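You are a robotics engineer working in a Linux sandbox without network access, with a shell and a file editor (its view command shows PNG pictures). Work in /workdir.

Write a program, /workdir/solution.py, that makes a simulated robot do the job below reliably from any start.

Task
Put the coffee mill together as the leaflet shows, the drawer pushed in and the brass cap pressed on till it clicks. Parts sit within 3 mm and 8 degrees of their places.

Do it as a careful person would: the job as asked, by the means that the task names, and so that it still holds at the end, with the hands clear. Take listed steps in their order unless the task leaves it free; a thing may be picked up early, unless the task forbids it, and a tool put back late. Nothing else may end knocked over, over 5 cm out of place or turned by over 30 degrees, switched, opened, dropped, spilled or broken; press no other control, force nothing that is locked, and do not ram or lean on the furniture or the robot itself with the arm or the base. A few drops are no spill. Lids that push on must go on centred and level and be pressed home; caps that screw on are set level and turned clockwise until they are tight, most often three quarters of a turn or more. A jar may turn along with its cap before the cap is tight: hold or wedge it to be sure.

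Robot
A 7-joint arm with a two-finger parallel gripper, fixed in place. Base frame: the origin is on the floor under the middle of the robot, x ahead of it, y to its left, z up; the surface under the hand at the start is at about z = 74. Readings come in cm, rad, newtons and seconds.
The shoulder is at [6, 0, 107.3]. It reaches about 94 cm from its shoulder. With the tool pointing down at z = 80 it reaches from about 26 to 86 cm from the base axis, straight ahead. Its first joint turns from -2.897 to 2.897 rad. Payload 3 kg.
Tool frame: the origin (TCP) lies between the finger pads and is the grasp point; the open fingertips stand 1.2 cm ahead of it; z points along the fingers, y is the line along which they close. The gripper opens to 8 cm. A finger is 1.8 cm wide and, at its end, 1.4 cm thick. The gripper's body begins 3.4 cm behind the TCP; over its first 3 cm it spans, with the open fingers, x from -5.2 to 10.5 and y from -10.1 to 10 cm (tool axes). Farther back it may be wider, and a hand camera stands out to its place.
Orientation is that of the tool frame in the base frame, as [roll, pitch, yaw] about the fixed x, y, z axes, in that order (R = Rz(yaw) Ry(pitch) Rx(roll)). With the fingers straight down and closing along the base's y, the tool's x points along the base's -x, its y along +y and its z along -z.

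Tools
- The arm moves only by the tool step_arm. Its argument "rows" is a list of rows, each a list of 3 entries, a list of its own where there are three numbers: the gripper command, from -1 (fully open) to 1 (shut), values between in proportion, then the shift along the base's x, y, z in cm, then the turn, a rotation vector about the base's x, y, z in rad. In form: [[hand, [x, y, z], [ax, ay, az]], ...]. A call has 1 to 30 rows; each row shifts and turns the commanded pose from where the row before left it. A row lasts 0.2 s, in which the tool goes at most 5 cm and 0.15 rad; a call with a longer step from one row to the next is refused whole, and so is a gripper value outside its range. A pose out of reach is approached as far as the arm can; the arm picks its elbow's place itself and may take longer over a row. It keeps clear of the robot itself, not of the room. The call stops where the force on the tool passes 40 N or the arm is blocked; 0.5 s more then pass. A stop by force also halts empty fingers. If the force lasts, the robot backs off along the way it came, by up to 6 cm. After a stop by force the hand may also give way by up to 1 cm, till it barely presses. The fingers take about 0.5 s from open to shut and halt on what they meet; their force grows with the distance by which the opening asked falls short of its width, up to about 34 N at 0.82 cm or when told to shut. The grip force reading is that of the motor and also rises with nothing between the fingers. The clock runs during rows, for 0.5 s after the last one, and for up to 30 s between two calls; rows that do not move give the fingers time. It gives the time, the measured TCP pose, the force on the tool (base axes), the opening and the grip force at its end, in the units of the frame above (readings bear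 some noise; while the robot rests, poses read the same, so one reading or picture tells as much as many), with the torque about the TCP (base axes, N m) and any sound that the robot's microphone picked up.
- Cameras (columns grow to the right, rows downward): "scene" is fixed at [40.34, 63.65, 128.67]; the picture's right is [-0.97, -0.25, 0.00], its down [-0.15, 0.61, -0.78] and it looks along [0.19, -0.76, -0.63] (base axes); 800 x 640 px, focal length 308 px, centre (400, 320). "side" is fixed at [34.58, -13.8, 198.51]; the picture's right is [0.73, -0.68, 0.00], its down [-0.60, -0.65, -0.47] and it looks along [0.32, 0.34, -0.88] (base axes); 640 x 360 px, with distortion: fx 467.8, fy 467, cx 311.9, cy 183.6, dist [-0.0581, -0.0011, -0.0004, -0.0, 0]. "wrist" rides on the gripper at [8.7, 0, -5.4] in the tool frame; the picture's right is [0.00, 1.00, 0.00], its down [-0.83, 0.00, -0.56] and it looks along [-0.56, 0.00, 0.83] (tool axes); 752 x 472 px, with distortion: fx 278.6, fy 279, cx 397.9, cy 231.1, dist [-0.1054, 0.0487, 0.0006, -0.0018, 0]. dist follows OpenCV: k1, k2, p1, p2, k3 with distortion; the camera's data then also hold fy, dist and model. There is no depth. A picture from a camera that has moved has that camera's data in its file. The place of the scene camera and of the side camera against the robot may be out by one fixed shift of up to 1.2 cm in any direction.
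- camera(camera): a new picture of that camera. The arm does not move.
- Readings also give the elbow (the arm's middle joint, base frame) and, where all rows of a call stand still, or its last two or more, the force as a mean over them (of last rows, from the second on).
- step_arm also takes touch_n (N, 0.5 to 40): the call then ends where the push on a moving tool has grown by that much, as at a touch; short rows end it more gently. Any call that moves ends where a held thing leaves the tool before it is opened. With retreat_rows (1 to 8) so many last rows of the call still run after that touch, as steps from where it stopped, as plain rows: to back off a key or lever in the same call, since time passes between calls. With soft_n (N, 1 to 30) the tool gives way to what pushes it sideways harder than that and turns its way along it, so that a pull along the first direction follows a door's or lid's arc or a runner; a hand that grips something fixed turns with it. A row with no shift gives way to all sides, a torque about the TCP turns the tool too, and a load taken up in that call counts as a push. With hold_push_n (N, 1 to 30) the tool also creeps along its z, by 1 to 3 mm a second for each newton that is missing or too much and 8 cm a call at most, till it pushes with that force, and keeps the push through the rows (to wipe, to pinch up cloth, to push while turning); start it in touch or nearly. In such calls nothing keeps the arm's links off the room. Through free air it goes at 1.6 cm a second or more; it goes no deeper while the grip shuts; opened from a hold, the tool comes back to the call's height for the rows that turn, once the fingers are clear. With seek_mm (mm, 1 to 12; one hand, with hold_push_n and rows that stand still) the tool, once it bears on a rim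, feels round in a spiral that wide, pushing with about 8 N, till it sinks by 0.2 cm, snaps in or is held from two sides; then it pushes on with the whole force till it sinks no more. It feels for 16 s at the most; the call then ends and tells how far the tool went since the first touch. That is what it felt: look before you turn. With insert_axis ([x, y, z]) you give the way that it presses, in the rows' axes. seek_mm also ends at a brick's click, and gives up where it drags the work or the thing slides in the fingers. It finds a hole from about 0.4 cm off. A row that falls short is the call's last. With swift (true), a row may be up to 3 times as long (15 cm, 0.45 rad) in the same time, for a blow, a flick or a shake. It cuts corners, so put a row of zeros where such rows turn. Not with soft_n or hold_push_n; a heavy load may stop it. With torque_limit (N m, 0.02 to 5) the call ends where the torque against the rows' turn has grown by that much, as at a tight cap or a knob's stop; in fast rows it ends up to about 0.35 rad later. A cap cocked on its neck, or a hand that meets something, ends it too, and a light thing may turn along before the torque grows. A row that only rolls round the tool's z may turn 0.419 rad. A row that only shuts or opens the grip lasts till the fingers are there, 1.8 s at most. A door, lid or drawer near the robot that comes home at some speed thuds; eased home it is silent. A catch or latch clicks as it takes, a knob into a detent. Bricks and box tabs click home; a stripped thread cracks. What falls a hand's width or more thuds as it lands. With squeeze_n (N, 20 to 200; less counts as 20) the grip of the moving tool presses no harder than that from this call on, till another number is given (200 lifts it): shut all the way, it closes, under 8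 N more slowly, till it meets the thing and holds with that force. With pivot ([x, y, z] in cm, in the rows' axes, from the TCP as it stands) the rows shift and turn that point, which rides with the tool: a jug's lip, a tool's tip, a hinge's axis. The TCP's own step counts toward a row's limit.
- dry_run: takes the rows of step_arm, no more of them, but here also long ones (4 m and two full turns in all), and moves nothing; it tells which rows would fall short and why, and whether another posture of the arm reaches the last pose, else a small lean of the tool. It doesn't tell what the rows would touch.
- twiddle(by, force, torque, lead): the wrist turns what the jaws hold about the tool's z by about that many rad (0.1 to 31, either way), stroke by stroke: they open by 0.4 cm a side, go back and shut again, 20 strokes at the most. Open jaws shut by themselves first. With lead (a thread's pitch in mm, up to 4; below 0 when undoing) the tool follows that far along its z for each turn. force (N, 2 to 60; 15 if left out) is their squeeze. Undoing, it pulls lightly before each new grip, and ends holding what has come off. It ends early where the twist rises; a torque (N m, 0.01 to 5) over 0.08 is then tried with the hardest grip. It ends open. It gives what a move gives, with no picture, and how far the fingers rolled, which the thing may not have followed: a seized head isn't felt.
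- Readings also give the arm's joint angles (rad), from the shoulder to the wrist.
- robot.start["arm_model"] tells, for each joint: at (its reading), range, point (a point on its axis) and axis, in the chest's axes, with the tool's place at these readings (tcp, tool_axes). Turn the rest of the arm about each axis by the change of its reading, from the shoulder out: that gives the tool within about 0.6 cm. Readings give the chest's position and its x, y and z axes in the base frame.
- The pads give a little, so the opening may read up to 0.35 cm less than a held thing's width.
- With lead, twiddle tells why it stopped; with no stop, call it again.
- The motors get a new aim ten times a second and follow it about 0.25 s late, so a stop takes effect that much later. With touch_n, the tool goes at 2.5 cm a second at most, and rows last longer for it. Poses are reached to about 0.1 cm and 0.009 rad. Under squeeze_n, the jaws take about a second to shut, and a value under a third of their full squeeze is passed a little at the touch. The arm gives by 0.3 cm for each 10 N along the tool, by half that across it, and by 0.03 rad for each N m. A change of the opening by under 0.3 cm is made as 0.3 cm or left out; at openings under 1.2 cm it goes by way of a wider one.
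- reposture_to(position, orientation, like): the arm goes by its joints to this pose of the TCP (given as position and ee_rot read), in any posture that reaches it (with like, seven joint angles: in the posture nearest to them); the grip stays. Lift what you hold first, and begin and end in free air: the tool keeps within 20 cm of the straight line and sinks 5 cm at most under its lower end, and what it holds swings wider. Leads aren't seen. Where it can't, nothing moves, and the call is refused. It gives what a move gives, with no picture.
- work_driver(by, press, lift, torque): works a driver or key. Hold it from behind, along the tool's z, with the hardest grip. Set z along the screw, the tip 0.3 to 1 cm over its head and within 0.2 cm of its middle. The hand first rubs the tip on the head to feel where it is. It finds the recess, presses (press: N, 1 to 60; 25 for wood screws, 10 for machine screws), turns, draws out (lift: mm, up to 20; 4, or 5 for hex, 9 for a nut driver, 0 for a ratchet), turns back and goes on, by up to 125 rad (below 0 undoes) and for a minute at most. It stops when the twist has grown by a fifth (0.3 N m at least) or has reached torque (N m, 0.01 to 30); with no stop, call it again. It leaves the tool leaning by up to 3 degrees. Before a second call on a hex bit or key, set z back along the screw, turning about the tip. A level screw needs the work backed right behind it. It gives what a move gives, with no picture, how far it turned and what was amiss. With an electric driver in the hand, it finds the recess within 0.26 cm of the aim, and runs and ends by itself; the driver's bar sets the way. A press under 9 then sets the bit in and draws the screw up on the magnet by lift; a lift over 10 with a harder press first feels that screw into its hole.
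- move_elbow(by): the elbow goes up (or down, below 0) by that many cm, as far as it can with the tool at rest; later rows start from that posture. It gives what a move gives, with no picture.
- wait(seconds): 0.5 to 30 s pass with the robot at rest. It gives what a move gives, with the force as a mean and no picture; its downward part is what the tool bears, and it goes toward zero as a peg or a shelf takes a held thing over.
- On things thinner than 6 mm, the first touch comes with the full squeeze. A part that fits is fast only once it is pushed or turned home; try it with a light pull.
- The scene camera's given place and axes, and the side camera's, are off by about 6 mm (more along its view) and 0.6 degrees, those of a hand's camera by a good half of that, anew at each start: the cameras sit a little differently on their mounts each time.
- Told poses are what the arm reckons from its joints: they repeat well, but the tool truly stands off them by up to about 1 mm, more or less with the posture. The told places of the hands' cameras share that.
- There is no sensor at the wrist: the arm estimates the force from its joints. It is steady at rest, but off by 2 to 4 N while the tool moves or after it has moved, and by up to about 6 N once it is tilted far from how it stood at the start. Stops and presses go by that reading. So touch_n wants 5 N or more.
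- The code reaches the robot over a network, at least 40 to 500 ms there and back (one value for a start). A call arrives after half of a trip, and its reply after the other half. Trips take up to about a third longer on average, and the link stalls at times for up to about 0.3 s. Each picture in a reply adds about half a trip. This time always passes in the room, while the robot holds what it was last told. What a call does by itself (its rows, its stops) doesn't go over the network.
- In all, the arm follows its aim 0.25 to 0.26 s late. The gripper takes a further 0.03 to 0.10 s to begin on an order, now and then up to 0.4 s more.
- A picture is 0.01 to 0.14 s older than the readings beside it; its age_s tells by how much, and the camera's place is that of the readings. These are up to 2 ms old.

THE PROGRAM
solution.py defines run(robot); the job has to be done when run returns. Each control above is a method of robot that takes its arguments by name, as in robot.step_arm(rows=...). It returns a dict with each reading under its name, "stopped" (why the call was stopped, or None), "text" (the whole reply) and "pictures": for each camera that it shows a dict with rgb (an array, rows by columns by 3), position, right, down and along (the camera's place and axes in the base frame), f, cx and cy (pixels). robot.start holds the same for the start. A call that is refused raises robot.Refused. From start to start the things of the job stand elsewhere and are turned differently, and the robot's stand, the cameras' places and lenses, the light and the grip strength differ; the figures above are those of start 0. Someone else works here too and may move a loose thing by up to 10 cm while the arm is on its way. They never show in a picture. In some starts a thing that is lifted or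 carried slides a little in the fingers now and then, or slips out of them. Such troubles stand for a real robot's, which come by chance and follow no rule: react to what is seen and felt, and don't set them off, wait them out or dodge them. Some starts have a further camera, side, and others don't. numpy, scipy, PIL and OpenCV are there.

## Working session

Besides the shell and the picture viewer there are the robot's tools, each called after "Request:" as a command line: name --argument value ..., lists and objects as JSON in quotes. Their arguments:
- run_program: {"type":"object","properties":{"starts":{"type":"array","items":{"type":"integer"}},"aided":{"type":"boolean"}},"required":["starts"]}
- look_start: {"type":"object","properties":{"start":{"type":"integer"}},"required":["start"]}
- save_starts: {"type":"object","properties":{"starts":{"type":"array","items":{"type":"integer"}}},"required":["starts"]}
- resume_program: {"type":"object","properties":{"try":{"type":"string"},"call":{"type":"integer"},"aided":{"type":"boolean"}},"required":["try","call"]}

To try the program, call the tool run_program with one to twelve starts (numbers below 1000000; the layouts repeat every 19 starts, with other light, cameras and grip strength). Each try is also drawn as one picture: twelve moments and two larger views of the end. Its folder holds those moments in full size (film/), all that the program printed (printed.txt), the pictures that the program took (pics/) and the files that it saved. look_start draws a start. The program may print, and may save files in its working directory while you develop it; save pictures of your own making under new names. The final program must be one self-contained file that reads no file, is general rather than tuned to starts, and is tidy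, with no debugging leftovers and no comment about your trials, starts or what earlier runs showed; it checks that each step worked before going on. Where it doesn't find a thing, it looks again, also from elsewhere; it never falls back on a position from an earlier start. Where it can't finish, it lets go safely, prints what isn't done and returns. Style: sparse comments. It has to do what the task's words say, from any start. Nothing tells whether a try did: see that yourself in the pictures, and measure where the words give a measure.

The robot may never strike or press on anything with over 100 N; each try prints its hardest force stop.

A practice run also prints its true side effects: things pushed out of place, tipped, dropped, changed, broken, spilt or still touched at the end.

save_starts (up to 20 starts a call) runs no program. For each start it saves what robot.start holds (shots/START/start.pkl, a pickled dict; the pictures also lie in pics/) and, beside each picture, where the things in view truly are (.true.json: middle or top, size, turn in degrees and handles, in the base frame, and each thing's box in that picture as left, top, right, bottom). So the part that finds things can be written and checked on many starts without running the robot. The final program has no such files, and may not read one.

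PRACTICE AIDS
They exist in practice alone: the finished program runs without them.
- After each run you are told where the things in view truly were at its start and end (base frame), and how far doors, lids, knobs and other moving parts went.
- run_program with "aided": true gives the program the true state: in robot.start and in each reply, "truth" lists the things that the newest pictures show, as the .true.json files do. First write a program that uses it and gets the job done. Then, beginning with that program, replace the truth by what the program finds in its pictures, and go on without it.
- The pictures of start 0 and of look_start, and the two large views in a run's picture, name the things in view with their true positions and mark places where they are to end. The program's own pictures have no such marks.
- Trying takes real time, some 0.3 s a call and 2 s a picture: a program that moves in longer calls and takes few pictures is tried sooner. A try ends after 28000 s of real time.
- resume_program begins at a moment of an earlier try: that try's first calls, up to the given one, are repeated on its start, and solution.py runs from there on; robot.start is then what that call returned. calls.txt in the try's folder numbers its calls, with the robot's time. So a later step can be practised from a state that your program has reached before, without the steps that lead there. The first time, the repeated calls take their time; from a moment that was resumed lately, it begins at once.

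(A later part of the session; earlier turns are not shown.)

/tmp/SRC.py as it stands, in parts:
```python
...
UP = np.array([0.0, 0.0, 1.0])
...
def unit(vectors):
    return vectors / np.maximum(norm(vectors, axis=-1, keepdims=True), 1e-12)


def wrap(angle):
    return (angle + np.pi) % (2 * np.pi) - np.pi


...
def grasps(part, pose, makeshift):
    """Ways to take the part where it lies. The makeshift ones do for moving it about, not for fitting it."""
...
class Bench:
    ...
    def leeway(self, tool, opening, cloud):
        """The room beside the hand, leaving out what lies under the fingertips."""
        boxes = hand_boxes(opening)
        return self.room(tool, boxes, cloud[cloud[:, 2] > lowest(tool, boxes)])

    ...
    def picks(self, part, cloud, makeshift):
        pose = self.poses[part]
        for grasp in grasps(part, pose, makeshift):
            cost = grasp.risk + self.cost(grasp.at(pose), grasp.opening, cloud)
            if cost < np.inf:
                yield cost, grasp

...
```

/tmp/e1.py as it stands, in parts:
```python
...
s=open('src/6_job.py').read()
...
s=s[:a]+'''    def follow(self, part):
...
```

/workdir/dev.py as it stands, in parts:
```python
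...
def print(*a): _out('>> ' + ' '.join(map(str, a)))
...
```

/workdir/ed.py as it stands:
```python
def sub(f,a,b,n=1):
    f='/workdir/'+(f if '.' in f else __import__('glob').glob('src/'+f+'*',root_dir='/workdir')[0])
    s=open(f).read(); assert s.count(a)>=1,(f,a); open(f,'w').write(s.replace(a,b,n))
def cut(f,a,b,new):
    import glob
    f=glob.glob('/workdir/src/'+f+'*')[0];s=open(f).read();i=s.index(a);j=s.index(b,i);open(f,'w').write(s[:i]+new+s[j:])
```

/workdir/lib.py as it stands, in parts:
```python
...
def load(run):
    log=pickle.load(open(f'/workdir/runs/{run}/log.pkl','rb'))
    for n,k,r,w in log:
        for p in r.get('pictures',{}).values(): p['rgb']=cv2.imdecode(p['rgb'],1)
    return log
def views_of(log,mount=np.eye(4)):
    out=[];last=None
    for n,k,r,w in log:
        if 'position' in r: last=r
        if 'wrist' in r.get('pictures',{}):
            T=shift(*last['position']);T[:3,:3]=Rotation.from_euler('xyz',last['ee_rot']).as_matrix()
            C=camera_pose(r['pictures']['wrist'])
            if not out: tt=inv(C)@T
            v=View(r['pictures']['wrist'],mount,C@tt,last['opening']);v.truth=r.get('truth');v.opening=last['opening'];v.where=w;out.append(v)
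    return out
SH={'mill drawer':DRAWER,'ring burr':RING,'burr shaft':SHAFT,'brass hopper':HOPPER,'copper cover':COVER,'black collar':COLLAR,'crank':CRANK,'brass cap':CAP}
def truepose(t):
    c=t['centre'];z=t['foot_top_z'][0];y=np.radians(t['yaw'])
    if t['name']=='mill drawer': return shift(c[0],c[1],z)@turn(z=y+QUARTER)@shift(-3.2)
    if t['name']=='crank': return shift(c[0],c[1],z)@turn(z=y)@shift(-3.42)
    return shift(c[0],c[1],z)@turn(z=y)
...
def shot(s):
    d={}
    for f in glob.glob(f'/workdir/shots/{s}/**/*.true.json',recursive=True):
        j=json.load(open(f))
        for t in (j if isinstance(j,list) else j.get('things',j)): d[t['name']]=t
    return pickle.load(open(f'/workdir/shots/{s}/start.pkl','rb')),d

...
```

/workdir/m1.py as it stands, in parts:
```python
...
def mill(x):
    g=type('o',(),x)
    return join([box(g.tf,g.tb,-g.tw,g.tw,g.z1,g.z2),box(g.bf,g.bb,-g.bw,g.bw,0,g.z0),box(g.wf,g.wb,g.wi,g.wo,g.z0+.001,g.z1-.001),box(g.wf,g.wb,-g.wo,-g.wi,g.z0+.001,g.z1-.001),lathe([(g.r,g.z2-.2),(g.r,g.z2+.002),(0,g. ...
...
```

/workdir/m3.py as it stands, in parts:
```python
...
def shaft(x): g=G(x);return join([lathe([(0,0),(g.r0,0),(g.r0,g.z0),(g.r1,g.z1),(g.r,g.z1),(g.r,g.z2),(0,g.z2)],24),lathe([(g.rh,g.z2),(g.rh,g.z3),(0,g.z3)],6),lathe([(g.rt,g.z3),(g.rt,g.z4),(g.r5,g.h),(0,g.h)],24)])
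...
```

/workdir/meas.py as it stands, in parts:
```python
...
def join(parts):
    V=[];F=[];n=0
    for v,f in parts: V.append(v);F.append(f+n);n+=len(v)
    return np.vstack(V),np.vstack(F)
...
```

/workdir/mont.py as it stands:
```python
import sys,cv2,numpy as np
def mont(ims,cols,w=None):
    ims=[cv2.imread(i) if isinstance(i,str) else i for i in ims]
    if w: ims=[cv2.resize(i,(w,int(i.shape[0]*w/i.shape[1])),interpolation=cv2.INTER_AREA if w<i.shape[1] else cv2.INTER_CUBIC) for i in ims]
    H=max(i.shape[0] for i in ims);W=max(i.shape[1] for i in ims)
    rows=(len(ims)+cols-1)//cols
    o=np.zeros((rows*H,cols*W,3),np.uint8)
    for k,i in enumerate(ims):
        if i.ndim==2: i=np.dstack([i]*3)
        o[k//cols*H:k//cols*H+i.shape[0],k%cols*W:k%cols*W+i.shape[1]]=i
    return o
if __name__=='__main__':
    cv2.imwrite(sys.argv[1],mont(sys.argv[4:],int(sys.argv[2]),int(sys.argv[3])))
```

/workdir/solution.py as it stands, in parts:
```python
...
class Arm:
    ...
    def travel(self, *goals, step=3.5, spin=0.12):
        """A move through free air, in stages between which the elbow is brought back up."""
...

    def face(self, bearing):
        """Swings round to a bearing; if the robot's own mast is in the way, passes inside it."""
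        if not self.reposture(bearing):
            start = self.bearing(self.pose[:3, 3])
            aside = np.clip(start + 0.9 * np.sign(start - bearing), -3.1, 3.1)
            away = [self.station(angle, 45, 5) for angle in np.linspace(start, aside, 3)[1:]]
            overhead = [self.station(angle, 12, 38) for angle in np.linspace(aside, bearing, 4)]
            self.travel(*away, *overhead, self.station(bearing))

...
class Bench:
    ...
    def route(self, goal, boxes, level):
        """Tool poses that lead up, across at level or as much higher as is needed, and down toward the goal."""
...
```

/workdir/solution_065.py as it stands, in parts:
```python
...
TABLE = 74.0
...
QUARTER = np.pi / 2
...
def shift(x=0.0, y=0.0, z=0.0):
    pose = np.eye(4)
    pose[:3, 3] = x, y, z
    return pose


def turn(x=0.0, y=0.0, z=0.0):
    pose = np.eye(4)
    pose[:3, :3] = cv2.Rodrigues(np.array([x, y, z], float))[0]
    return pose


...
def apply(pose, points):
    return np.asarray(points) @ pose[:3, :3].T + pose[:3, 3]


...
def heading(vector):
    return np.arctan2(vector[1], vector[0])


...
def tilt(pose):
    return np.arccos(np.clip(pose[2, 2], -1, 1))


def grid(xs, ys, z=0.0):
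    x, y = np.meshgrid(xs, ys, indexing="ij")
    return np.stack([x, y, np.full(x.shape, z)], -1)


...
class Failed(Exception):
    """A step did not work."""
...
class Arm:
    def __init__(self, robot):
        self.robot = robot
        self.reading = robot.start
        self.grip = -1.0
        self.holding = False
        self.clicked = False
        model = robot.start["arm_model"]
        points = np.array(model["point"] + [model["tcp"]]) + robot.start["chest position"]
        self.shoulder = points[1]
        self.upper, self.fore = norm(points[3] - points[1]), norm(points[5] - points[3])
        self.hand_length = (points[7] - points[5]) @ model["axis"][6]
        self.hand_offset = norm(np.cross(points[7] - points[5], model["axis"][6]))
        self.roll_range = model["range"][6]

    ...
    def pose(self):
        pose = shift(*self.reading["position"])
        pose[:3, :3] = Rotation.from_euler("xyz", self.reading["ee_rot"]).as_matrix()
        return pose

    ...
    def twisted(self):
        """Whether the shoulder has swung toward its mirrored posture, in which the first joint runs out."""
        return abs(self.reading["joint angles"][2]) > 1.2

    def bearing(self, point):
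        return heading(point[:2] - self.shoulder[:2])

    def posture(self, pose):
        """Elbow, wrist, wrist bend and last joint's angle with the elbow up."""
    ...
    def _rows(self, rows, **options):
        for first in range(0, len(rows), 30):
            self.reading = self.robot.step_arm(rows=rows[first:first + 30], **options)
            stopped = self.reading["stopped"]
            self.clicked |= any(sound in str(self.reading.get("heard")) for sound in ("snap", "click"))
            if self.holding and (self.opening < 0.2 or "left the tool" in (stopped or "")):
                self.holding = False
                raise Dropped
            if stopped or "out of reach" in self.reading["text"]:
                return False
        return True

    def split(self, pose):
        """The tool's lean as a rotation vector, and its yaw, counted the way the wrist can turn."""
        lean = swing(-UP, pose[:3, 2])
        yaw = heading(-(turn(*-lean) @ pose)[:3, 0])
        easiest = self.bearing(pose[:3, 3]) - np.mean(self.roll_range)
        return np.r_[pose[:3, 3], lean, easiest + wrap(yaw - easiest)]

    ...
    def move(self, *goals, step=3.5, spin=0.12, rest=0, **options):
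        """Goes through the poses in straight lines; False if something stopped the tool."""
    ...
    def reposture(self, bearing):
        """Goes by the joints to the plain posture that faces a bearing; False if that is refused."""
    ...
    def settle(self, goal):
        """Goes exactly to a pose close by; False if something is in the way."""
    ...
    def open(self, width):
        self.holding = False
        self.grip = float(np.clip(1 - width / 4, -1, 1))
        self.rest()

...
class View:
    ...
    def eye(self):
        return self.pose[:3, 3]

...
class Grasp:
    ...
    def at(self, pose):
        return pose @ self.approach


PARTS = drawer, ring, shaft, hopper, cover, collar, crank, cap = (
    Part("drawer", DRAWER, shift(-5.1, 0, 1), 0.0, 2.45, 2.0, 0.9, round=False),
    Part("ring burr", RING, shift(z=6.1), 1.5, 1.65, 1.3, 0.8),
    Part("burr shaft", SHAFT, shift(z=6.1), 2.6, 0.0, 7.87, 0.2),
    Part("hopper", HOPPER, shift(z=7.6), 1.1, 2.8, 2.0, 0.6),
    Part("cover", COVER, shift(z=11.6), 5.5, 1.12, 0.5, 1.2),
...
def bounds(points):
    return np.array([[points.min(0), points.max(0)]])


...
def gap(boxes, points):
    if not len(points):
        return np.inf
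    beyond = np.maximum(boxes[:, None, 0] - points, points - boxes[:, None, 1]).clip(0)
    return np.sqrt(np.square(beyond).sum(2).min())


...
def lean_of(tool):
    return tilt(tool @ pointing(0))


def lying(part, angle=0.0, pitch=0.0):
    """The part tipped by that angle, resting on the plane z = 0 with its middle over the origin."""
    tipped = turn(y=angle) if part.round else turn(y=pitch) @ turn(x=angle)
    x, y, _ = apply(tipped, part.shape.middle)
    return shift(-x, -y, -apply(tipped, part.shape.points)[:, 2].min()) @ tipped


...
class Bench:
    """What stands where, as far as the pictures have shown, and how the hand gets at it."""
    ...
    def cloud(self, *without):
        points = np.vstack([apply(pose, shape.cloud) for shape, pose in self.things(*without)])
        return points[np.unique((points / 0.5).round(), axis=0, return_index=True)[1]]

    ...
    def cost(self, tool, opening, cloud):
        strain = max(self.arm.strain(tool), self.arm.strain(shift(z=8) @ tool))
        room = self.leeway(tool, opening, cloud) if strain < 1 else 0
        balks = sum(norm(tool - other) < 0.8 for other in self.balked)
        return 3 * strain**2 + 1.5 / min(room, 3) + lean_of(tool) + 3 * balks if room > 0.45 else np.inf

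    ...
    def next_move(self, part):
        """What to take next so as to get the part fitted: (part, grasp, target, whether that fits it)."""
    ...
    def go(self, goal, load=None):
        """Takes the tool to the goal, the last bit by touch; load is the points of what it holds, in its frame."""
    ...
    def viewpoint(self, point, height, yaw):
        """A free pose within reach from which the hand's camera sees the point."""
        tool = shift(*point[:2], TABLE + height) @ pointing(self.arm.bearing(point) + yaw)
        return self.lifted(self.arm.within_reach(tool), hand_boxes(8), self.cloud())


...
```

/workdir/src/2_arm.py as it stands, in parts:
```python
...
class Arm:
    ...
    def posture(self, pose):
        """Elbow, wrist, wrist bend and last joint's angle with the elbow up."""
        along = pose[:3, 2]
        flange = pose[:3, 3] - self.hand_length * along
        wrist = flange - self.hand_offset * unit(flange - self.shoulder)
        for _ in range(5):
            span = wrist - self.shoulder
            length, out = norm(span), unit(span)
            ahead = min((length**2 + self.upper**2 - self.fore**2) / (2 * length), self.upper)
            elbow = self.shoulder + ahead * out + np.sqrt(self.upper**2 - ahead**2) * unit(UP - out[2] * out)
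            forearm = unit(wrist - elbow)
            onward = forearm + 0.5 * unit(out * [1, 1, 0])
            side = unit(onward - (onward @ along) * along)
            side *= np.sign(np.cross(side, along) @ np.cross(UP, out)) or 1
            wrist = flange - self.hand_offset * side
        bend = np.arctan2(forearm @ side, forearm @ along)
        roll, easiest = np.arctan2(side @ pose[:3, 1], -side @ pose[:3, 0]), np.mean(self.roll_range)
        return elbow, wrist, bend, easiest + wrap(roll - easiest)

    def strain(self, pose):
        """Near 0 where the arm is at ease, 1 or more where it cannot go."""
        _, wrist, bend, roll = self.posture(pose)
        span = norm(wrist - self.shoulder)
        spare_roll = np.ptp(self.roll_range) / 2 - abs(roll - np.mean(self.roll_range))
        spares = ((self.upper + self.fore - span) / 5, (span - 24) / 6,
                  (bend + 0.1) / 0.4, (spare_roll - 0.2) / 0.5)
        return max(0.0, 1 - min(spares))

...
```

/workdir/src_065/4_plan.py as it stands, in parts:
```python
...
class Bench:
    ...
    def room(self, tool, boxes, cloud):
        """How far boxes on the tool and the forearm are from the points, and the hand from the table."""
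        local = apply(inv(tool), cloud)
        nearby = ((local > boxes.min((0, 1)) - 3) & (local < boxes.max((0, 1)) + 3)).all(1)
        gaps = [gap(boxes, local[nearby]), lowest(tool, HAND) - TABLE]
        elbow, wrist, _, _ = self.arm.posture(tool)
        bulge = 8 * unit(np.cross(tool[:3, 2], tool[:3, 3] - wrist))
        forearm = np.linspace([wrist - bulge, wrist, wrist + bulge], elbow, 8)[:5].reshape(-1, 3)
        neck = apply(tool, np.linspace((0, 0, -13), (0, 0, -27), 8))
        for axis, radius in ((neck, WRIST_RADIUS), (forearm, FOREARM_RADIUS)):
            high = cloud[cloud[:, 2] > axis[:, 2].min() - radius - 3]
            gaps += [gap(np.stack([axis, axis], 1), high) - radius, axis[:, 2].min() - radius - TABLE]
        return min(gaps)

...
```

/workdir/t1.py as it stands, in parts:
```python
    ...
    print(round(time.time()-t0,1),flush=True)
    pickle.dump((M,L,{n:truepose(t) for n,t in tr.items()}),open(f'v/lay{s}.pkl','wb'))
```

```bash
cd /workdir && python - <<'E'
from ed import sub, cut
sub('5','''        yaw = self.arm.split(self.arm.pose)[-1] - self.arm.bearing(self.arm.pose[:3, 3])
''','''        yaw = self.arm.yaw
''')
cut('4','''            for target in targets:
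                there = target @ grasp.tool''','''        return best

    def seats''','''            first += 0.1 * abs(yaw - bearing)
            for target in targets:
                there = target @ grasp.tool
                if first + 0.5 + lean_of(there) < least:
                    key = tuple(there.round(2).flat)
                    if key not in known:
                        known[key] = self.cost(there, grasp.width + 1.2, cloud), self.arm.split(there)[-1]
                    total = first + known[key][0] + 0.25 * abs(known[key][1] - yaw)
                    if total < least:
                        least, best = total, (grasp, target)
''')
E
cat > ksim.py <<'E'
# kinematic stand-in for the robot: damped least squares with joint limits
import numpy as np, cv2
from scipy.spatial.transform import Rotation
class Sim:
    class Refused(Exception): pass
    def __init__(s,start,q=None):
        m=start['arm_model'];s.chest=np.array(start['chest position'])
        s.at=np.array(m['at']);s.lo,s.hi=np.array(m['range']).T;s.P=np.array(m['point'])+s.chest;s.A=np.array(m['axis']);s.A/=np.linalg.norm(s.A,axis=1)[:,None]
        s.T0=np.eye(4);s.T0[:3,3]=m['tcp']+s.chest;s.T0[:3,:3]=Rotation.from_matrix(np.array(m['tool_axes']).T).as_matrix()
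        s.q=s.at.copy() if q is None else np.array(q,float);s.op=8.0;s.log=[];s.short=0;s.rep=0
        s.start=dict(start,**s.read())
    def fk(s,q):
        R=np.eye(3);t=np.zeros(3);P=[];A=[]
        for p,a,d in zip(s.P,s.A,q-s.at):
            P.append(R@p+t);A.append(R@a);r=cv2.Rodrigues(a*d)[0];t=t+R@(p-r@p);R=R@r
        T=np.eye(4);T[:3,:3]=R;T[:3,3]=t;T=T@s.T0;P=np.array(P);A=np.array(A)
        return T,np.r_[np.cross(A,T[:3,3]-P).T/30,A.T],P,A
    def ik(s,G,q,n=25):
        for i in range(n):
            T,J,_,_=s.fk(q);e=np.r_[(G-T)[:3,3]/30,cv2.Rodrigues(G[:3,:3]@T[:3,:3].T)[0].ravel()]
            if np.abs(e).max()<3e-4: break
            free=np.ones(7)
            for _ in range(3):
                K=J*free;d=K.T@np.linalg.solve(K@K.T+1e-3*np.eye(6),e)
                bad=((q>=s.hi)&(d>0))|((q<=s.lo)&(d<0))
                if not bad.any(): break
                free[bad]=0
            q=np.clip(q+d*min(1,0.15/max(np.abs(d).max(),1e-9)),s.lo,s.hi)
        return q,np.linalg.norm(e[:3])*30<0.15 and np.linalg.norm(e[3:])<0.02
    def read(s,text=''):
        T,_,P,_=s.fk(s.q)
        return {'position':T[:3,3],'ee_rot':Rotation.from_matrix(T[:3,:3]).as_euler('xyz'),'opening':s.op,'joint angles':s.q.copy(),'elbow':P[3],'stopped':None,'text':text}
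    def step_arm(s,rows,**k):
        G=s.fk(s.q)[0]
        for g,d,r in rows:
            assert np.linalg.norm(d)<=5.001 and np.linalg.norm(r)<=0.15
            s.op=4*(1-g);G[:3,3]+=d;G[:3,:3]=cv2.Rodrigues(np.array(r,float))[0]@G[:3,:3]
            s.q,ok=s.ik(G,s.q);s.log.append(s.q)
            if not ok: s.short+=1;return s.read('out of reach')
        return s.read()
    def move_elbow(s,by):
        G=s.fk(s.q)[0]
        for _ in range(60):
            T,J,P,A=s.fk(s.q);n=np.linalg.svd(J)[2][-1];up=np.cross(A[:3],P[3]-P[:3])[:,2]@n[:3]
            q,ok=s.ik(G,np.clip(s.q+0.06*np.sign(up)*n,s.lo,s.hi))
            if not ok or s.fk(q)[2][3,2]<P[3,2]+0.01: break
            s.q=q
        return s.read()
    def reposture_to(s,position,orientation,like):
        G=np.eye(4);G[:3,3]=position;G[:3,:3]=Rotation.from_euler('xyz',orientation).as_matrix()
        s.q,ok=s.ik(G,np.array(like,float),100);assert ok;s.rep+=1
        return s.read()
E
cat > t34.py <<'E'
import sys,glob,pickle,time,warnings;warnings.filterwarnings('ignore')
from lib import *
if sys.argv[1]=='old': exec(open('solution_065.py').read())
from ksim import Sim
def lay(s,rng):
    M,L,P=pickle.load(open(f'v/lay{s}.pkl','rb'));st,d=shot(s)
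    for n in SH:
        if n not in P: P[n]=truepose(d[n])
    D=shift(*rng.uniform(-3,3,2))@turn(z=rng.uniform(-.1,.1));M,L=D@M,D@L
    r=Sim(st);arm=Arm(r);arm.reposture(arm.bearing(M[:3,3]));r.rep=0
    b=Bench(arm,M,L,apply(M,grid(np.arange(-39,30,3.),np.arange(-54,54,3.)).reshape(-1,3)))
    names={'mill drawer':drawer,'ring burr':ring,'burr shaft':shaft,'brass hopper':hopper,'copper cover':cover,'black collar':collar,'crank':crank,'brass cap':cap}
    b.poses={names[n]:D@T for n,T in P.items()}
    return r,arm,b
def handle(r,arm,b,p,g,T,fits,rng):
    tool=g.at(b.poses[p]);b.go(shift(z=8)@tool);arm.open(g.opening)
    n=len(r.log);ok=arm.move(tool,step=2);arm.settle(tool@turn(*rng.normal(0,.01,3)));ok&=len(r.log)-n<25
    held=inv(g.tool);del b.poses[p];arm.open(g.width)
    ok&=arm.move(shift(z=1.5)@arm.pose)
    b.go(shift(z=p.entry+1.2 if fits else 1.5)@T@g.tool,apply(held,p.shape.points))
    n=len(r.log);ok&=arm.move(T@g.tool@turn(*rng.normal(0,.03,3)),step=2);arm.open(g.width+1.4);ok&=arm.move(shift(z=4)@arm.pose);ok&=len(r.log)-n<25
    if not ok: raise Failed('short move')
def play(r,arm,b,part,rng):
    for _ in range(6):
        try: p,g,T,fits=b.next_move(part)
        except Failed: print('  noplan',part);return
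        n=len(r.log);s0=r.short,r.rep;here=g.at(b.poses[p]);bad=''
        try:
            handle(r,arm,b,p,g,T,fits,rng)
        except Failed as e: bad=str(e)
        b.poses[p]=b.mill@p.seat if fits else T if tilt(T)<.05 else shift(*apply(T,p.shape.middle)[:2],TABLE)@turn(z=heading(T[:,0]))@lying(p,0 if tilt(T)<p.steady+.02 else np.radians({shaft:94.7,hopper:82,crank:76,cover:180}.get(p,90) if tilt(T)<2 else 180)*(1 if p.round or T[2,1]>0 else -1))
        try:
            pt=b.poses[p][:3,3]
            if fits:
                yaw=arm.yaw if hasattr(arm,'yaw') else arm.split(arm.pose)[-1]-arm.bearing(arm.pose[:3,3])
                for y in (yaw,yaw+(QUARTER if yaw<.3 else -QUARTER)): b.go(b.viewpoint(pt,20,y))
            elif tilt(T)>.05:
                for h,y in ((20,-.9),(20,1.5),(13,2.2),(13,-1.2)): b.go(b.viewpoint(pt,h,y))
        except Failed as e: bad+=' after:'+str(e)
        Q=np.array(r.log[n:]);stats[0]+=1
        if bad or (r.short,r.rep)!=s0 or abs(Q[:,4]).max()>1.6:
            stats[1]+=bool(bad);stats[2]+=1
            f=lambda X:'lean %d yaw %.2f bend %.2f roll %.2f'%(np.degrees(lean_of(X)),arm.split(X)[-1]-arm.bearing(X[:3,3]),*arm.posture(X)[2:4])
            print('  ',p,'fits' if fits else 'aside',f(here),'->',f(T@g.tool),'| short',r.short-s0[0],'rep',r.rep-s0[1],'q5 %.1f q6 %.1f q3 %.1f'%(abs(Q[:,4]).max(),Q[:,5].min(),abs(Q[:,2]).max()),bad.upper(),flush=True)
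            if bad: arm.reposture(0)
        if fits: return
stats=[0,0,0]
for seed in range(int(sys.argv[2]),int(sys.argv[3])):
    rng=np.random.default_rng(seed);r,arm,b=lay(seed%19,rng);t=time.time()
    for part in PARTS:
        home=b.poses[part]
        play(r,arm,b,part,rng)
        if rng.random()<.5:
            ang=np.radians(rng.choice({shaft:[94.7],hopper:[82,180],crank:[76,-76],cover:[180,0],cap:[90,90,180],drawer:[90,-90],ring:[90],collar:[0]}[part]))
            b.poses.pop(part);c=b.cloud()
            for _ in range(30):
                T=shift(*home[:2,3]+rng.uniform(0,.8)*(b.mill-home)[:2,3]+rng.normal(0,4,2),TABLE)@turn(z=rng.uniform(0,6.3))@lying(part,ang)
                if gap(bounds(apply(T,part.shape.points)),c)>1.5: break
            b.poses[part]=T;play(r,arm,b,part,rng)
        b.poses[part]=b.mill@part.seat;b.fitted.append(part)
    print(seed,stats,'%ds'%(time.time()-t),flush=True)
E
export OMP_NUM_THREADS=1 OPENBLAS_NUM_THREADS=1; (timeout 560 python t34.py old 0 19 > v/old.txt 2>&1 &  timeout 560 python t34.py new 0 19 > v/new.txt 2>&1; wait); cat v/old.txt; echo; cat v/new.txt
```

```text
   crank aside lean 22 yaw 1.14 bend 0.91 roll -1.40 -> lean 45 yaw 2.66 bend 0.24 roll -1.85 | short 0 rep 0 q5 1.8 q6 -0.2 q3 0.7 
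0 [20, 0, 1] 67s
1 [38, 0, 1] 48s
2 [52, 0, 1] 22s
   ring burr aside lean 30 yaw 0.43 bend 0.09 roll -1.70 -> lean 59 yaw 1.40 bend 1.26 roll -0.61 | short 2 rep 0 q5 2.9 q6 -0.6 q3 0.7 THE ARM WAS STOPPED ON ITS WAY
3 [70, 1, 2] 40s

0 [20, 0, 0] 76s
1 [38, 0, 0] 54s
2 [52, 0, 0] 25s
   ring burr aside lean 30 yaw 0.43 bend 0.09 roll -1.70 -> lean 59 yaw 1.40 bend 1.26 roll -0.61 | short 6 rep 1 q5 2.9 q6 -0.6 q3 0.7 THE ARM WAS STOPPED ON ITS WAY
3 [70, 1, 1] 44s
```

```bash
cd /workdir && export OMP_NUM_THREADS=1 OPENBLAS_NUM_THREADS=1; sed -i '1a import faulthandler,os\nif os.environ.get("FH"): faulthandler.dump_traceback_later(int(os.environ["FH"]),repeat=True)' t34.py; FH=30 timeout 125 python t34.py new 4 5 2>&1 | grep -v numpy | cut -c1-100
```

```text
Timeout (0:00:30)!
Thread 0x00007f0547acd780 (most recent call first):
  File "SRC", line 46 in unit
  File "SRC", line 310 in posture
  File "SRC", line 318 in strain
  File "SRC", line 1037 in cost
  File "SRC", line 1045 in picks
  File "SRC", line 1148 in blockers
  File "SRC", line 1165 in next_move
  File "/workdir/t34.py", line 27 in play
  File "/workdir/t34.py", line 54 in <module>
Timeout (0:00:30)!
Thread 0x00007f0547acd780 (most recent call first):
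  File "SRC", line 310 in posture
  File "SRC", line 1019 in room
  File "SRC", line 1034 in leeway
  File "SRC", line 1038 in cost
  File "SRC", line 1045 in picks
  File "SRC", line 1120 in set_aside
  File "SRC", line 1162 in next_move
  File "/workdir/t34.py", line 27 in play
  File "/workdir/t34.py", line 61 in <module>
Timeout (0:00:30)!
Thread 0x00007f0547acd780 (most recent call first):
  File "SRC", line 42 in apply
  File "SRC", line 1017 in room
  File "SRC", line 1034 in leeway
  File "SRC", line 1038 in cost
  File "SRC", line 1045 in picks
  File "SRC", line 1148 in blockers
  File "SRC", line 1165 in next_move
  File "/workdir/t34.py", line 27 in play
  File "/workdir/t34.py", line 61 in <module>
Timeout (0:00:30)!
Thread 0x00007f0547acd780 (most recent call first):
  File "SRC", line 46 in unit
  File "SRC", line 301 in posture
  File "SRC", line 318 in strain
  File "SRC", line 1037 in cost
  File "SRC", line 1045 in picks
  File "SRC", line 1148 in blockers
  File "SRC", line 1165 in next_move
  File "/workdir/t34.py", line 27 in play
  File "/workdir/t34.py", line 61 in <module>
```

```bash
cd /workdir && export OMP_NUM_THREADS=1 OPENBLAS_NUM_THREADS=1; cat > t35.py <<'E'
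import sys;sys.argv=['', 'new','0','0']
exec(open('t34.py').read())
for s in range(19):
    M,L,P=pickle.load(open(f'v/lay{s}.pkl','rb'))
    far=max(P,key=lambda n:norm(P[n][:2,3]-[6,0]));near=min(P,key=lambda n:norm(P[n][:2,3]-[6,0]))
    print(s,M[:2,3],'%.0f'%np.degrees(heading(M[:,0])),far,'%.1f'%norm(P[far][:2,3]-[6,0]),near,'%.1f'%norm(P[near][:2,3]-[6,0]),shot(s)[0]['chest position'])
r,arm,b=lay(4,np.random.default_rng(4))
for p in PARTS:
    pk=sorted(c for c,g in b.picks(p,b.cloud(p),False))
    print(p,b.poses[p][:3,3],(inv(b.mill)@b.poses[p])[:2,3],'%.1f'%norm(b.poses[p][:2,3]-[6,0]),len(pk),pk[:1])
print(inv(b.mill)@b.leaflet)
E
python t35.py
```

```text
0 [60.431 33.573] 45 brass hopper 84.2 mill drawer 48.1 [0.01, 0.01, 107.29]
1 [46.369 47.611] 45 black collar 73.7 brass hopper 43.6 [-0.01, -0.01, 107.3]
2 [61.465 -9.037] -0 black collar 70.9 brass cap 41.4 [0.01, 0.02, 107.3]
3 [ 61.587 -23.908] 0 crank 76.7 ring burr 47.9 [-0.01, -0.0, 107.3]
4 [ 71.522 -19.104] -0 brass hopper 88.9 mill drawer 47.3 [-0.02, 0.01, 107.3]
5 [61.504 -8.928] -0 brass cap 69.0 mill drawer 35.6 [-0.01, 0.01, 107.29]
6 [ 56.468 -24.02 ] -0 copper cover 71.8 ring burr 37.6 [0.0, -0.0, 107.3]
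7 [ 61.495 -14.007] 0 ring burr 73.9 copper cover 36.4 [0.01, -0.02, 107.3]
8 [46.346 47.718] 45 crank 78.5 copper cover 42.5 [0.01, 0.0, 107.29]
9 [56.949 37.123] 45 brass cap 82.6 mill drawer 54.6 [0.0, 0.01, 107.3]
10 [61.454 -9.048] 0 black collar 68.5 crank 42.8 [0.01, -0.01, 107.29]
11 [56.514 31.047] -0 crank 70.7 black collar 43.1 [0.0, -0.01, 107.3]
12 [56.456 10.992] -0 mill drawer 66.4 ring burr 38.2 [0.01, -0.0, 107.3]
13 [ 61.514 -18.988] 0 brass hopper 84.8 copper cover 39.6 [0.01, 0.0, 107.31]
14 [56.483 11.001] -0 brass hopper 64.4 copper cover 39.1 [0.0, -0.0, 107.28]
15 [56.817 37.173] 45 black collar 80.4 copper cover 49.9 [0.02, 0.01, 107.31]
16 [56.93  37.102] 45 mill drawer 77.3 black collar 48.0 [0.0, 0.0, 107.31]
17 [61.46  -8.981] -0 brass cap 72.2 black collar 36.3 [0.0, 0.01, 107.31]
18 [18.988 61.501] 90 crank 79.4 brass cap 44.7 [0.02, 0.0, 107.33]
drawer [55.102  9.575 74.   ] [-18.416  23.576] 50.0 19 [np.float64(0.5)]
ring burr [71.604 -0.277 74.   ] [-2.924 12.203] 65.6 33 [np.float64(0.8302562968700494)]
burr shaft [81.012  3.234 74.   ] [ 6.775 14.805] 75.1 168 [np.float64(0.5000020000017322)]
hopper [ 84.739 -45.231  74.   ] [  5.885 -33.795] 90.8 0 []
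cover [ 57.24  -17.119  74.   ] [-18.821  -3.2  ] 54.0 209 [np.float64(0.5)]
collar [85.291 -5.8   74.   ] [10.177  5.406] 79.5 0 []
crank [ 84.566 -10.332  74.   ] [9.026 0.963] 79.2 0 []
cap [ 69.676 -22.159  74.   ] [-6.92  -9.398] 67.4 24 [np.float64(1.3182868907471976)]
[[ 0.999  0.05   0.    13.993]
 [-0.05   0.999  0.     6.36 ]
 [ 0.     0.     1.     0.   ]
 [ 0.     0.     0.     1.   ]]
```

```bash
cd /workdir && export OMP_NUM_THREADS=1 OPENBLAS_NUM_THREADS=1; cat > t35.py <<'E'
import sys;sys.argv=['', 'new','0','0']
exec(open('t34.py').read())
r,arm,b=lay(4,np.random.default_rng(4))
p=hopper;c=b.cloud(p)
for g in grasps(p,b.poses[p],False):
    T=g.at(b.poses[p]);y=wrap(arm.split(T)[-1]-arm.bearing(T[:3,3]))
    if abs(y)>3.0 or abs(y)<.14:
        e,w,bend,roll=arm.posture(T)
        print('yaw %.2f lean %.0f z %.1f'%(y,np.degrees(np.arcsin(T[2,0])),T[2,3]),T[:3,2],'span %.1f bend %.2f roll %.2f strain %.2f %.2f room %.2f'%(norm(w-arm.shoulder),bend,roll,arm.strain(T),arm.strain(shift(z=8)@T),b.leeway(T,g.opening,c)))
print(arm.upper+arm.fore,arm.hand_length,arm.hand_offset)
E
python t35.py
```

```text
yaw -3.07 lean -0 z 78.0 [-0.  0. -1.] span 82.5 bend 1.47 roll -3.22 strain 3.11 3.02 room 7.38
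yaw -3.07 lean 8 z 78.1 [ 0.126 -0.06  -0.99 ] span 79.9 bend 1.31 roll -3.22 strain 2.58 2.47 room 7.18
yaw -3.07 lean -8 z 78.1 [-0.126  0.06  -0.99 ] span 85.3 bend 1.62 roll -3.21 strain 3.68 3.61 room 7.18
yaw -3.07 lean 16 z 78.2 [ 0.249 -0.119 -0.961] span 77.5 bend 1.14 roll -3.23 strain 2.12 1.97 room 6.90
yaw -3.07 lean -16 z 78.2 [-0.249  0.119 -0.961] span 88.3 bend 1.77 roll -3.21 strain 4.28 4.23 room 5.93
yaw -3.07 lean 23 z 78.3 [ 0.353 -0.168 -0.921] span 75.8 bend 0.99 roll -3.23 strain 1.78 1.58 room 6.42
yaw -3.07 lean -23 z 78.3 [-0.353  0.168 -0.921] span 91.0 bend 1.90 roll -3.21 strain 4.82 4.77 room 4.50
yaw -3.07 lean -30 z 78.3 [-0.451  0.216 -0.866] span 93.8 bend 2.02 roll -3.22 strain 5.37 5.32 room 3.05
yaw -3.07 lean 32 z 78.3 [ 0.478 -0.228 -0.848] span 74.2 bend 0.80 roll -3.25 strain 1.45 1.19 room 5.40
yaw -3.07 lean 42 z 78.3 [ 0.604 -0.289 -0.743] span 73.1 bend 0.57 roll -3.27 strain 1.23 0.89 room 4.18
yaw -3.07 lean 52 z 78.3 [ 0.711 -0.34  -0.616] span 72.9 bend 0.35 roll -3.32 strain 1.19 0.77 room 2.59
yaw 0.08 lean -0 z 78.0 [ 0. -0. -1.] span 82.5 bend 1.47 roll -0.08 strain 3.11 3.02 room 7.38
yaw 0.08 lean 8 z 78.1 [-0.126  0.06  -0.99 ] span 85.3 bend 1.62 roll -0.07 strain 3.68 3.61 room 7.18
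yaw 0.08 lean -8 z 78.1 [ 0.126 -0.06  -0.99 ] span 79.9 bend 1.31 roll -0.08 strain 2.58 2.47 room 7.18
yaw 0.08 lean 16 z 78.2 [-0.249  0.119 -0.961] span 88.3 bend 1.77 roll -0.07 strain 4.28 4.23 room 6.90
yaw 0.08 lean -16 z 78.2 [ 0.249 -0.119 -0.961] span 77.5 bend 1.14 roll -0.09 strain 2.12 1.97 room 5.93
yaw 0.08 lean 23 z 78.3 [-0.353  0.168 -0.921] span 91.0 bend 1.90 roll -0.07 strain 4.82 4.77 room 6.42
yaw 0.08 lean -23 z 78.3 [ 0.353 -0.168 -0.921] span 75.8 bend 0.99 roll -0.09 strain 1.78 1.58 room 4.50
yaw 0.08 lean -30 z 78.3 [ 0.451 -0.216 -0.866] span 74.5 bend 0.84 roll -0.10 strain 1.51 1.27 room 3.05
yaw 0.08 lean 32 z 78.3 [-0.478  0.228 -0.848] span 94.5 bend 2.06 roll -0.08 strain 5.52 5.48 room 5.40
yaw 0.08 lean 42 z 78.3 [-0.604  0.289 -0.743] span 98.4 bend 2.22 roll -0.08 strain 6.29 6.23 room 4.18
yaw 0.08 lean 52 z 78.3 [-0.711  0.34  -0.616] span 102.1 bend 2.38 roll -0.09 strain 7.03 6.95 room 2.93
71.93202445224838 20.70313499999999 8.798694673536806
```

```bash
cd /workdir && python - <<'E'
from ed import sub, cut
sub('2','''        """Elbow, wrist, wrist bend and last joint's angle with the elbow up."""''','''        """Elbow, wrist, and the forearm's turn, the wrist's bend and the last joint's angle with the elbow up."""''')
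sub('2','''            side *= np.sign(np.cross(side, along) @ np.cross(UP, out)) or 1
''','''            level = np.cross(side, along) @ unit(np.cross(UP, out))
            side *= np.sign(level) or 1
''')
sub('2','''        return elbow, wrist, bend, easiest + wrap(roll - easiest)''','''        return elbow, wrist, np.arccos(min(1, abs(level))), bend, easiest + wrap(roll - easiest)''')
sub('2','''        _, wrist, bend, roll = self.posture(pose)''','''        _, wrist, cant, bend, roll = self.posture(pose)''')
sub('2','''                  (bend + 0.1) / 0.4, (spare_roll - 0.2) / 0.5)''','''                  (1.2 - cant) / 0.6, (bend + 0.1) / 0.4, (spare_roll - 0.2) / 0.5)''')
sub('4','''elbow, wrist, _, _ = self.arm.posture(tool)''','''elbow, wrist = self.arm.posture(tool)[:2]''')
sub('t34.py','D=shift(*rng.uniform(-3,3,2))@turn(z=rng.uniform(-.1,.1))','D=shift(6)@turn(z=rng.uniform(-.1,.1))@shift(-6)@shift(*-rng.uniform(0,4)*unit(M[:2,3]-[6,0]))')
sub('t34.py','arm.posture(X)[2:4]','arm.posture(X)[-2:]')
E
grep -n "posture(" src/*.py
export OMP_NUM_THREADS=1 OPENBLAS_NUM_THREADS=1; (timeout 570 python t34.py new 3 10 > v/new1.txt 2>&1 &  timeout 570 python t34.py new 10 19 > v/new2.txt 2>&1; wait); cat v/new1.txt; echo; cat v/new2.txt
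```

```text
src/2_arm.py:56:    def posture(self, pose):
src/2_arm.py:78:        _, wrist, cant, bend, roll = self.posture(pose)
src/2_arm.py:109:        about = self.bearing(pose[:3, 3]) - self.posture(pose)[-1]
src/2_arm.py:146:        if norm(self.posture(self.pose)[0] - self.reading["elbow"]) > 9:
src/2_arm.py:152:    def reposture(self, bearing):
src/2_arm.py:165:        if not self.reposture(bearing):
src/4_plan.py:229:        elbow, wrist = self.arm.posture(tool)[:2]
src/4_plan.py:406:                arm.reposture(bearing)
3 [16, 0, 0] 59s
4 [31, 0, 0] 92s
5 [48, 0, 0] 35s
6 [60, 0, 0] 30s
   crank aside lean 22 yaw 0.53 bend 0.06 roll -0.99 -> lean 50 yaw 0.78 bend 1.74 roll -0.58 | short 0 rep 0 q5 1.8 q6 0.1 q3 0.6 
7 [80, 0, 1] 54s
8 [98, 0, 1] 72s
9 [109, 0, 1] 28s

   drawer fits lean 8 yaw -0.86 bend 0.47 roll 0.99 -> lean 8 yaw 0.19 bend 0.31 roll -0.23 | short 0 rep 1 q5 0.7 q6 0.1 q3 2.8 
   crank aside lean 41 yaw 1.92 bend 0.65 roll -0.83 -> lean 34 yaw 3.57 bend 1.11 roll -3.40 | short 0 rep 0 q5 1.7 q6 0.6 q3 0.8 
10 [14, 0, 2] 29s
   ring burr aside lean 30 yaw -0.43 bend -0.01 roll 1.37 -> lean 59 yaw -0.59 bend 1.78 roll 0.38 | short 0 rep 1 q5 2.2 q6 0.1 q3 1.3 
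11 [32, 0, 3] 65s
   drawer fits lean 8 yaw -0.71 bend 0.67 roll 0.80 -> lean 8 yaw -0.26 bend 0.19 roll 0.32 | short 0 rep 1 q5 1.4 q6 -0.1 q3 2.5 
12 [53, 0, 4] 70s
   cap aside lean 22 yaw 0.43 bend -0.01 roll -0.85 -> lean 55 yaw 0.16 bend 1.96 roll -0.13 | short 12 rep 0 q5 2.9 q6 -0.6 q3 1.0 THE ARM WAS STOPPED ON ITS WAY AFTER:THE ARM WAS STOPPED ON ITS WAY
13 [66, 1, 5] 32s
   cap aside lean 4 yaw -1.42 bend 0.42 roll 1.51 -> lean 51 yaw -0.89 bend 1.47 roll 0.54 | short 0 rep 1 q5 0.5 q6 0.2 q3 1.6 
14 [84, 1, 6] 56s
   crank aside lean 41 yaw -1.80 bend 0.79 roll 1.01 -> lean 34 yaw 0.59 bend 0.21 roll -1.28 | short 0 rep 0 q5 1.7 q6 0.2 q3 0.1 
15 [103, 1, 7] 49s
16 [115, 1, 7] 22s
17 [135, 1, 7] 52s
18 [150, 1, 7] 35s
```

```bash
cd /workdir && python - <<'E'
from ed import sub, cut
sub('2','''    def raise_elbow(self):''','''    def rise(self, height):
        """Goes straight up; where a joint is at its end, the tool's attitude gives way bit by bit."""
        for _ in range(20):
            left = height - self.pose[2, 3]
            if left < 0.5 or self.move(shift(z=left) @ self.pose, step=2.0) or self.reading["stopped"]:
                return

    def raise_elbow(self):''')
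cut('4','''        if arm.twisted and (load is None or not arrived):''','''        if not arrived:
            raise''','''        if not arm.reading["stopped"] and (not arrived or arm.twisted and load is None):
            self.unwind(boxes, level)
            arrived = arm.travel(*self.route(goal, boxes, level))
''')
sub('4','''    def go(self, goal, load=None):''','''    def unwind(self, boxes, level):
        """Brings the arm into its plain posture, high over the table."""
        arm = self.arm
        bearing = arm.bearing(self.mill[:3, 3])
        station = arm.station(bearing)
        if not arm.travel(*self.route(station, boxes, level)):
            arm.rise(station[2, 3])
        if arm.pose[2, 3] > station[2, 3] - 4:
            arm.reposture(bearing)

    def go(self, goal, load=None):''')
sub('6','''        arm.move(shift(z=max(0, TABLE + 32 - arm.pose[2, 3])) @ arm.pose, step=2.0)''','''        arm.rise(TABLE + 32)''')
E
export OMP_NUM_THREADS=1 OPENBLAS_NUM_THREADS=1; (timeout 570 python t34.py new 13 14 > v/new1.txt 2>&1 &  timeout 570 python t34.py new 11 12 > v/new2.txt 2>&1; wait); cat v/new1.txt; echo; cat v/new2.txt
cat > tw.py <<'E'


def run(robot):
    class W:
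        Refused = robot.Refused; start = robot.start
        def __getattr__(s, n):
            def f(**k):
                try: r = getattr(robot, n)(**k)
                except robot.Refused as e: print(n, 'REFUSED', e); raise
                print(n[:6], len(k.get('rows', [])), np.round(r["position"]).tolist(), np.round(r["joint angles"], 1).tolist(), r["stopped"] or '', "OOR" * ("out of reach" in r["text"]))
                return r
            return f
    arm = Arm(W()); arm.grip = 1 - arm.opening / 4
    if arm.pose[1, 3] > 0:
        mill, leaflet = shift(60.46, 33.63, TABLE) @ turn(z=0.785), np.array(LEAF0)
    else:
        mill, leaflet = shift(61.5, -19, TABLE), np.array(LEAF13)
    bench = Bench(arm, mill, leaflet, np.zeros((1, 3)))
    bench.poses[shaft] = mill @ shaft.seat
    if arm.pose[1, 3] > 0:
        bench.poses[hopper] = shift(85.4, 27.7, TABLE)
    else:
        bench.poses.update({p: mill @ p.seat for p in PARTS})
    print(bench.go(bench.viewpoint(arm.pose[:3, 3], 20, -0.9)))
E
python - <<'E'
import pickle
open('tw.py','a').write(''.join(f"LEAF{s}={pickle.load(open(f'v/lay{s}.pkl','rb'))[1].tolist()}\n" for s in (0,13)))
E
cat src/*.py tw.py > solution.py; python -c "import solution"
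```

```text
   cap aside lean 22 yaw 0.43 bend -0.01 roll -0.85 -> lean 55 yaw 0.16 bend 1.96 roll -0.13 | short 24 rep 1 q5 2.9 q6 -0.6 q3 2.6 
13 [13, 0, 1] 30s

   ring burr aside lean 30 yaw -0.43 bend -0.01 roll 1.37 -> lean 59 yaw -0.59 bend 1.78 roll 0.38 | short 0 rep 1 q5 2.2 q6 0.1 q3 1.3 
11 [18, 0, 1] 63s
```

Request:
resume_program --try "066_start5010" --call 349

```text
start 5010: the program crashed; ended at 655 s after 29 calls; force stops 0; side effects: none; picture: runs/070_start5010/film.png
truly, at the start (base frame, cm): mill drawer middle [67.7, 8.3, 76.0], turned -154.0 degrees; ring burr middle [54.5, -1.9, 75.3], turned -84.0 degrees; burr shaft middle [62.8, -7.2, 79.5], turned -116.0 degrees; brass hopper middle [77.3, -45.9, 76.3], turned 106.0 degrees; copper cover middle [41.1, -18.3, 75.0], turned 109.0 degrees; black collar middle [73.1, -32.3, 74.6], turned -54.0 degrees; crank middle [58.6, -34.0, 75.5], turned 12.0 degrees; brass cap middle [41.1, -48.7, 74.9], turned -85.0 degrees
truly, at the end (base frame, cm): mill drawer middle [59.5, -19.0, 77.0], turned -90.0 degrees; burr shaft middle [61.5, -19.0, 85.6], turned -149.0 degrees; brass hopper middle [61.5, -19.0, 83.9], turned 118.0 degrees; copper cover middle [61.5, -19.0, 86.6], turned 113.0 degrees; black collar middle [61.5, -19.0, 88.3], turned -60.0 degrees; crank middle [61.6, -22.7, 90.2], turned -89.0 degrees; brass cap middle [49.5, -40.0, 74.9], turned 63.0 degrees
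.6, -2.9, -0.6, 1.5]  OOR
step_a 11 [50.0, -34.0, 89.0] [-0.9, 0.6, 0.1, 1.7, -2.8, -0.6, 1.8]  OOR
move_e 0 [50.0, -34.0, 89.0] [-0.9, 0.6, 0.1, 1.7, -2.8, -0.6, 1.8]  OOR
step_a 5 [50.0, -31.0, 89.0] [-0.8, 0.5, 0.1, 1.8, -2.8, -0.6, 2.0]  OOR
step_a 11 [50.0, -31.0, 90.0] [-0.8, 0.5, 0.0, 1.8, -2.8, -0.6, 2.0]  OOR
step_a 11 [50.0, -31.0, 90.0] [-0.8, 0.5, 0.0, 1.8, -2.8, -0.6, 2.0]  OOR
step_a 10 [50.0, -31.0, 91.0] [-0.8, 0.5, 0.0, 1.8, -2.8, -0.6, 2.0]  OOR
step_a 10 [50.0, -31.0, 92.0] [-0.8, 0.4, 0.0, 1.8, -2.8, -0.6, 2.0]  OOR
step_a 10 [50.0, -31.0, 93.0] [-0.8, 0.4, 0.0, 1.9, -2.8, -0.6, 2.0]  OOR
step_a 9 [50.0, -31.0, 94.0] [-0.8, 0.4, 0.0, 1.9, -2.8, -0.6, 1.9]  OOR
step_a 9 [50.0, -31.0, 94.0] [-0.8, 0.4, 0.1, 1.9, -2.9, -0.6, 2.0]  OOR
step_a 8 [50.0, -31.0, 95.0] [-0.8, 0.4, 0.1, 1.9, -2.9, -0.6, 2.0]  OOR
step_a 8 [50.0, -31.0, 96.0] [-0.8, 0.3, 0.1, 1.9, -2.9, -0.6, 2.0]  OOR
step_a 8 [50.0, -30.0, 97.0] [-0.8, 0.3, 0.1, 1.9, -2.8, -0.6, 2.0]  OOR
step_a 7 [50.0, -30.0, 98.0] [-0.8, 0.3, 0.1, 1.9, -2.9, -0.6, 2.0]  OOR
step_a 7 [49.0, -30.0, 98.0] [-0.8, 0.3, 0.1, 1.9, -2.8, -0.6, 2.0]  OOR
step_a 7 [49.0, -30.0, 99.0] [-0.8, 0.3, 0.1, 1.9, -2.8, -0.6, 2.0]  OOR
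step_a 6 [49.0, -30.0, 100.0] [-0.8, 0.2, 0.1, 1.9, -2.8, -0.6, 2.0]  OOR
step_a 6 [49.0, -30.0, 100.0] [-0.8, 0.2, 0.1, 1.9, -2.8, -0.6, 2.0]  OOR
step_a 5 [49.0, -30.0, 101.0] [-0.8, 0.2, 0.1, 1.9, -2.8, -0.6, 2.0]  OOR
step_a 5 [49.0, -30.0, 102.0] [-0.8, 0.2, 0.1, 1.9, -2.8, -0.6, 2.0]  OOR
step_a 5 [49.0, -30.0, 103.0] [-0.8, 0.2, 0.1, 2.0, -2.8, -0.6, 2.0]  OOR
step_a 4 [49.0, -30.0, 103.0] [-0.9, 0.2, 0.2, 2.0, -2.9, -0.6, 2.0]  OOR
step_a 4 [49.0, -30.0, 104.0] [-0.9, 0.1, 0.2, 2.0, -2.8, -0.6, 2.0]  OOR
step_a 11 [49.0, -32.0, 94.0] [-0.4, 0.4, -0.5, 1.9, -2.5, -0.6, 2.1]  OOR
move_e 0 [49.0, -32.0, 94.0] [-0.4, 0.4, -0.5, 1.9, -2.5, -0.6, 2.1]  OOR
step_a 4 [49.0, -32.0, 94.0] [-0.4, 0.4, -0.5, 1.9, -2.5, -0.6, 2.1]  OOR
Traceback (most recent call last):
  File "solution.py", line 1781, in run
    print(bench.go(bench.viewpoint(arm.pose[:3, 3], 20, -0.9)))
          ~~~~~~~~^^^^^^^^^^^^^^^^^^^^^^^^^^^^^^^^^^^^^^^^^^^^
  File "solution.py", line 1215, in go
    raise Failed("the arm was stopped on its way")
<run_path>.Failed: the arm was stopped on its way
```

```bash
cd /workdir && python - <<'E'
from ed import sub, cut
cut('4','    def unwind(self','    def go(self','')
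sub('4','self.unwind(boxes, level)','arm.unwind(arm.bearing(self.mill[:3, 3]))')
sub('2','''        for _ in range(20):
            left =''','''        for _ in range(60):
            left =''')
sub('2','''    def face(self, bearing):''','''    def unwind(self, bearing):
        """Goes high over the table and there into the plain posture."""
        station = self.station(bearing)
        self.rise(station[2, 3])
        if self.pose[2, 3] > station[2, 3] - 4:
            self.travel(station)
            self.reposture(bearing)

    def face(self, bearing):''')
sub('tw.py','''                print(n[:6]''','''                if "out of reach" not in r["text"] or n[0] == 'r' or r["position"][2] > 108: print(n[:6]''')
E
cat src/*.py tw.py > solution.py; python -c "import solution"
```

```text
(no output)
```

Request:
resume_program --try "066_start5010" --call 349

```text
start 5010: the program ran to its end; ended at 667 s after 38 calls; force stops 0; side effects: none; picture: runs/071_start5010/film.png
truly, at the start (base frame, cm): mill drawer middle [67.7, 8.3, 76.0], turned -154.0 degrees; ring burr middle [54.5, -1.9, 75.3], turned -84.0 degrees; burr shaft middle [62.8, -7.2, 79.5], turned -116.0 degrees; brass hopper middle [77.3, -45.9, 76.3], turned 106.0 degrees; copper cover middle [41.1, -18.3, 75.0], turned 109.0 degrees; black collar middle [73.1, -32.3, 74.6], turned -54.0 degrees; crank middle [58.6, -34.0, 75.5], turned 12.0 degrees; brass cap middle [41.1, -48.7, 74.9], turned -85.0 degrees
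truly, at the end (base frame, cm): mill drawer middle [59.5, -19.0, 77.0], turned -90.0 degrees; brass hopper middle [61.5, -19.0, 83.9], turned 118.0 degrees; copper cover middle [61.5, -19.0, 86.6], turned 113.0 degrees; black collar middle [61.5, -19.0, 88.3], turned -60.0 degrees; crank middle [61.6, -22.7, 90.2], turned -89.0 degrees; brass cap middle [49.5, -40.0, 74.9], turned 63.0 degrees
step_a 2 [48.0, -37.0, 108.0] [-1.6, 0.2, 0.8, 1.8, -2.8, -0.6, 1.6]  OOR
step_a 1 [48.0, -37.0, 109.0] [-1.6, 0.2, 0.8, 1.8, -2.8, -0.6, 1.6]  OOR
step_a 1 [48.0, -37.0, 110.0] [-1.7, 0.2, 0.9, 1.8, -2.9, -0.6, 1.6]  OOR
step_a 1 [48.0, -37.0, 110.0] [-1.7, 0.2, 0.9, 1.8, -2.8, -0.6, 1.6]  
step_a 9 [48.0, -37.0, 110.0] [-1.7, 0.2, 0.9, 1.8, -2.8, -0.6, 1.6]  OOR
move_e 0 [48.0, -37.0, 110.0] [-1.7, 0.2, 0.9, 1.8, -2.8, -0.6, 1.6]  OOR
step_a 9 [48.0, -36.0, 110.0] [-1.7, 0.2, 0.9, 1.8, -2.8, -0.6, 1.6]  OOR
repost 0 [53.0, -16.0, 110.0] [-0.4, -0.2, 0.0, 2.2, 0.0, 1.1, -0.0]  
step_a 9 [52.0, -24.0, 94.0] [-0.4, 0.1, -0.1, 2.3, 0.0, 0.7, 0.3]  
step_a 9 [49.0, -40.0, 94.0] [-0.5, 0.3, -0.2, 2.1, 0.1, 0.8, 0.8]  
True
```

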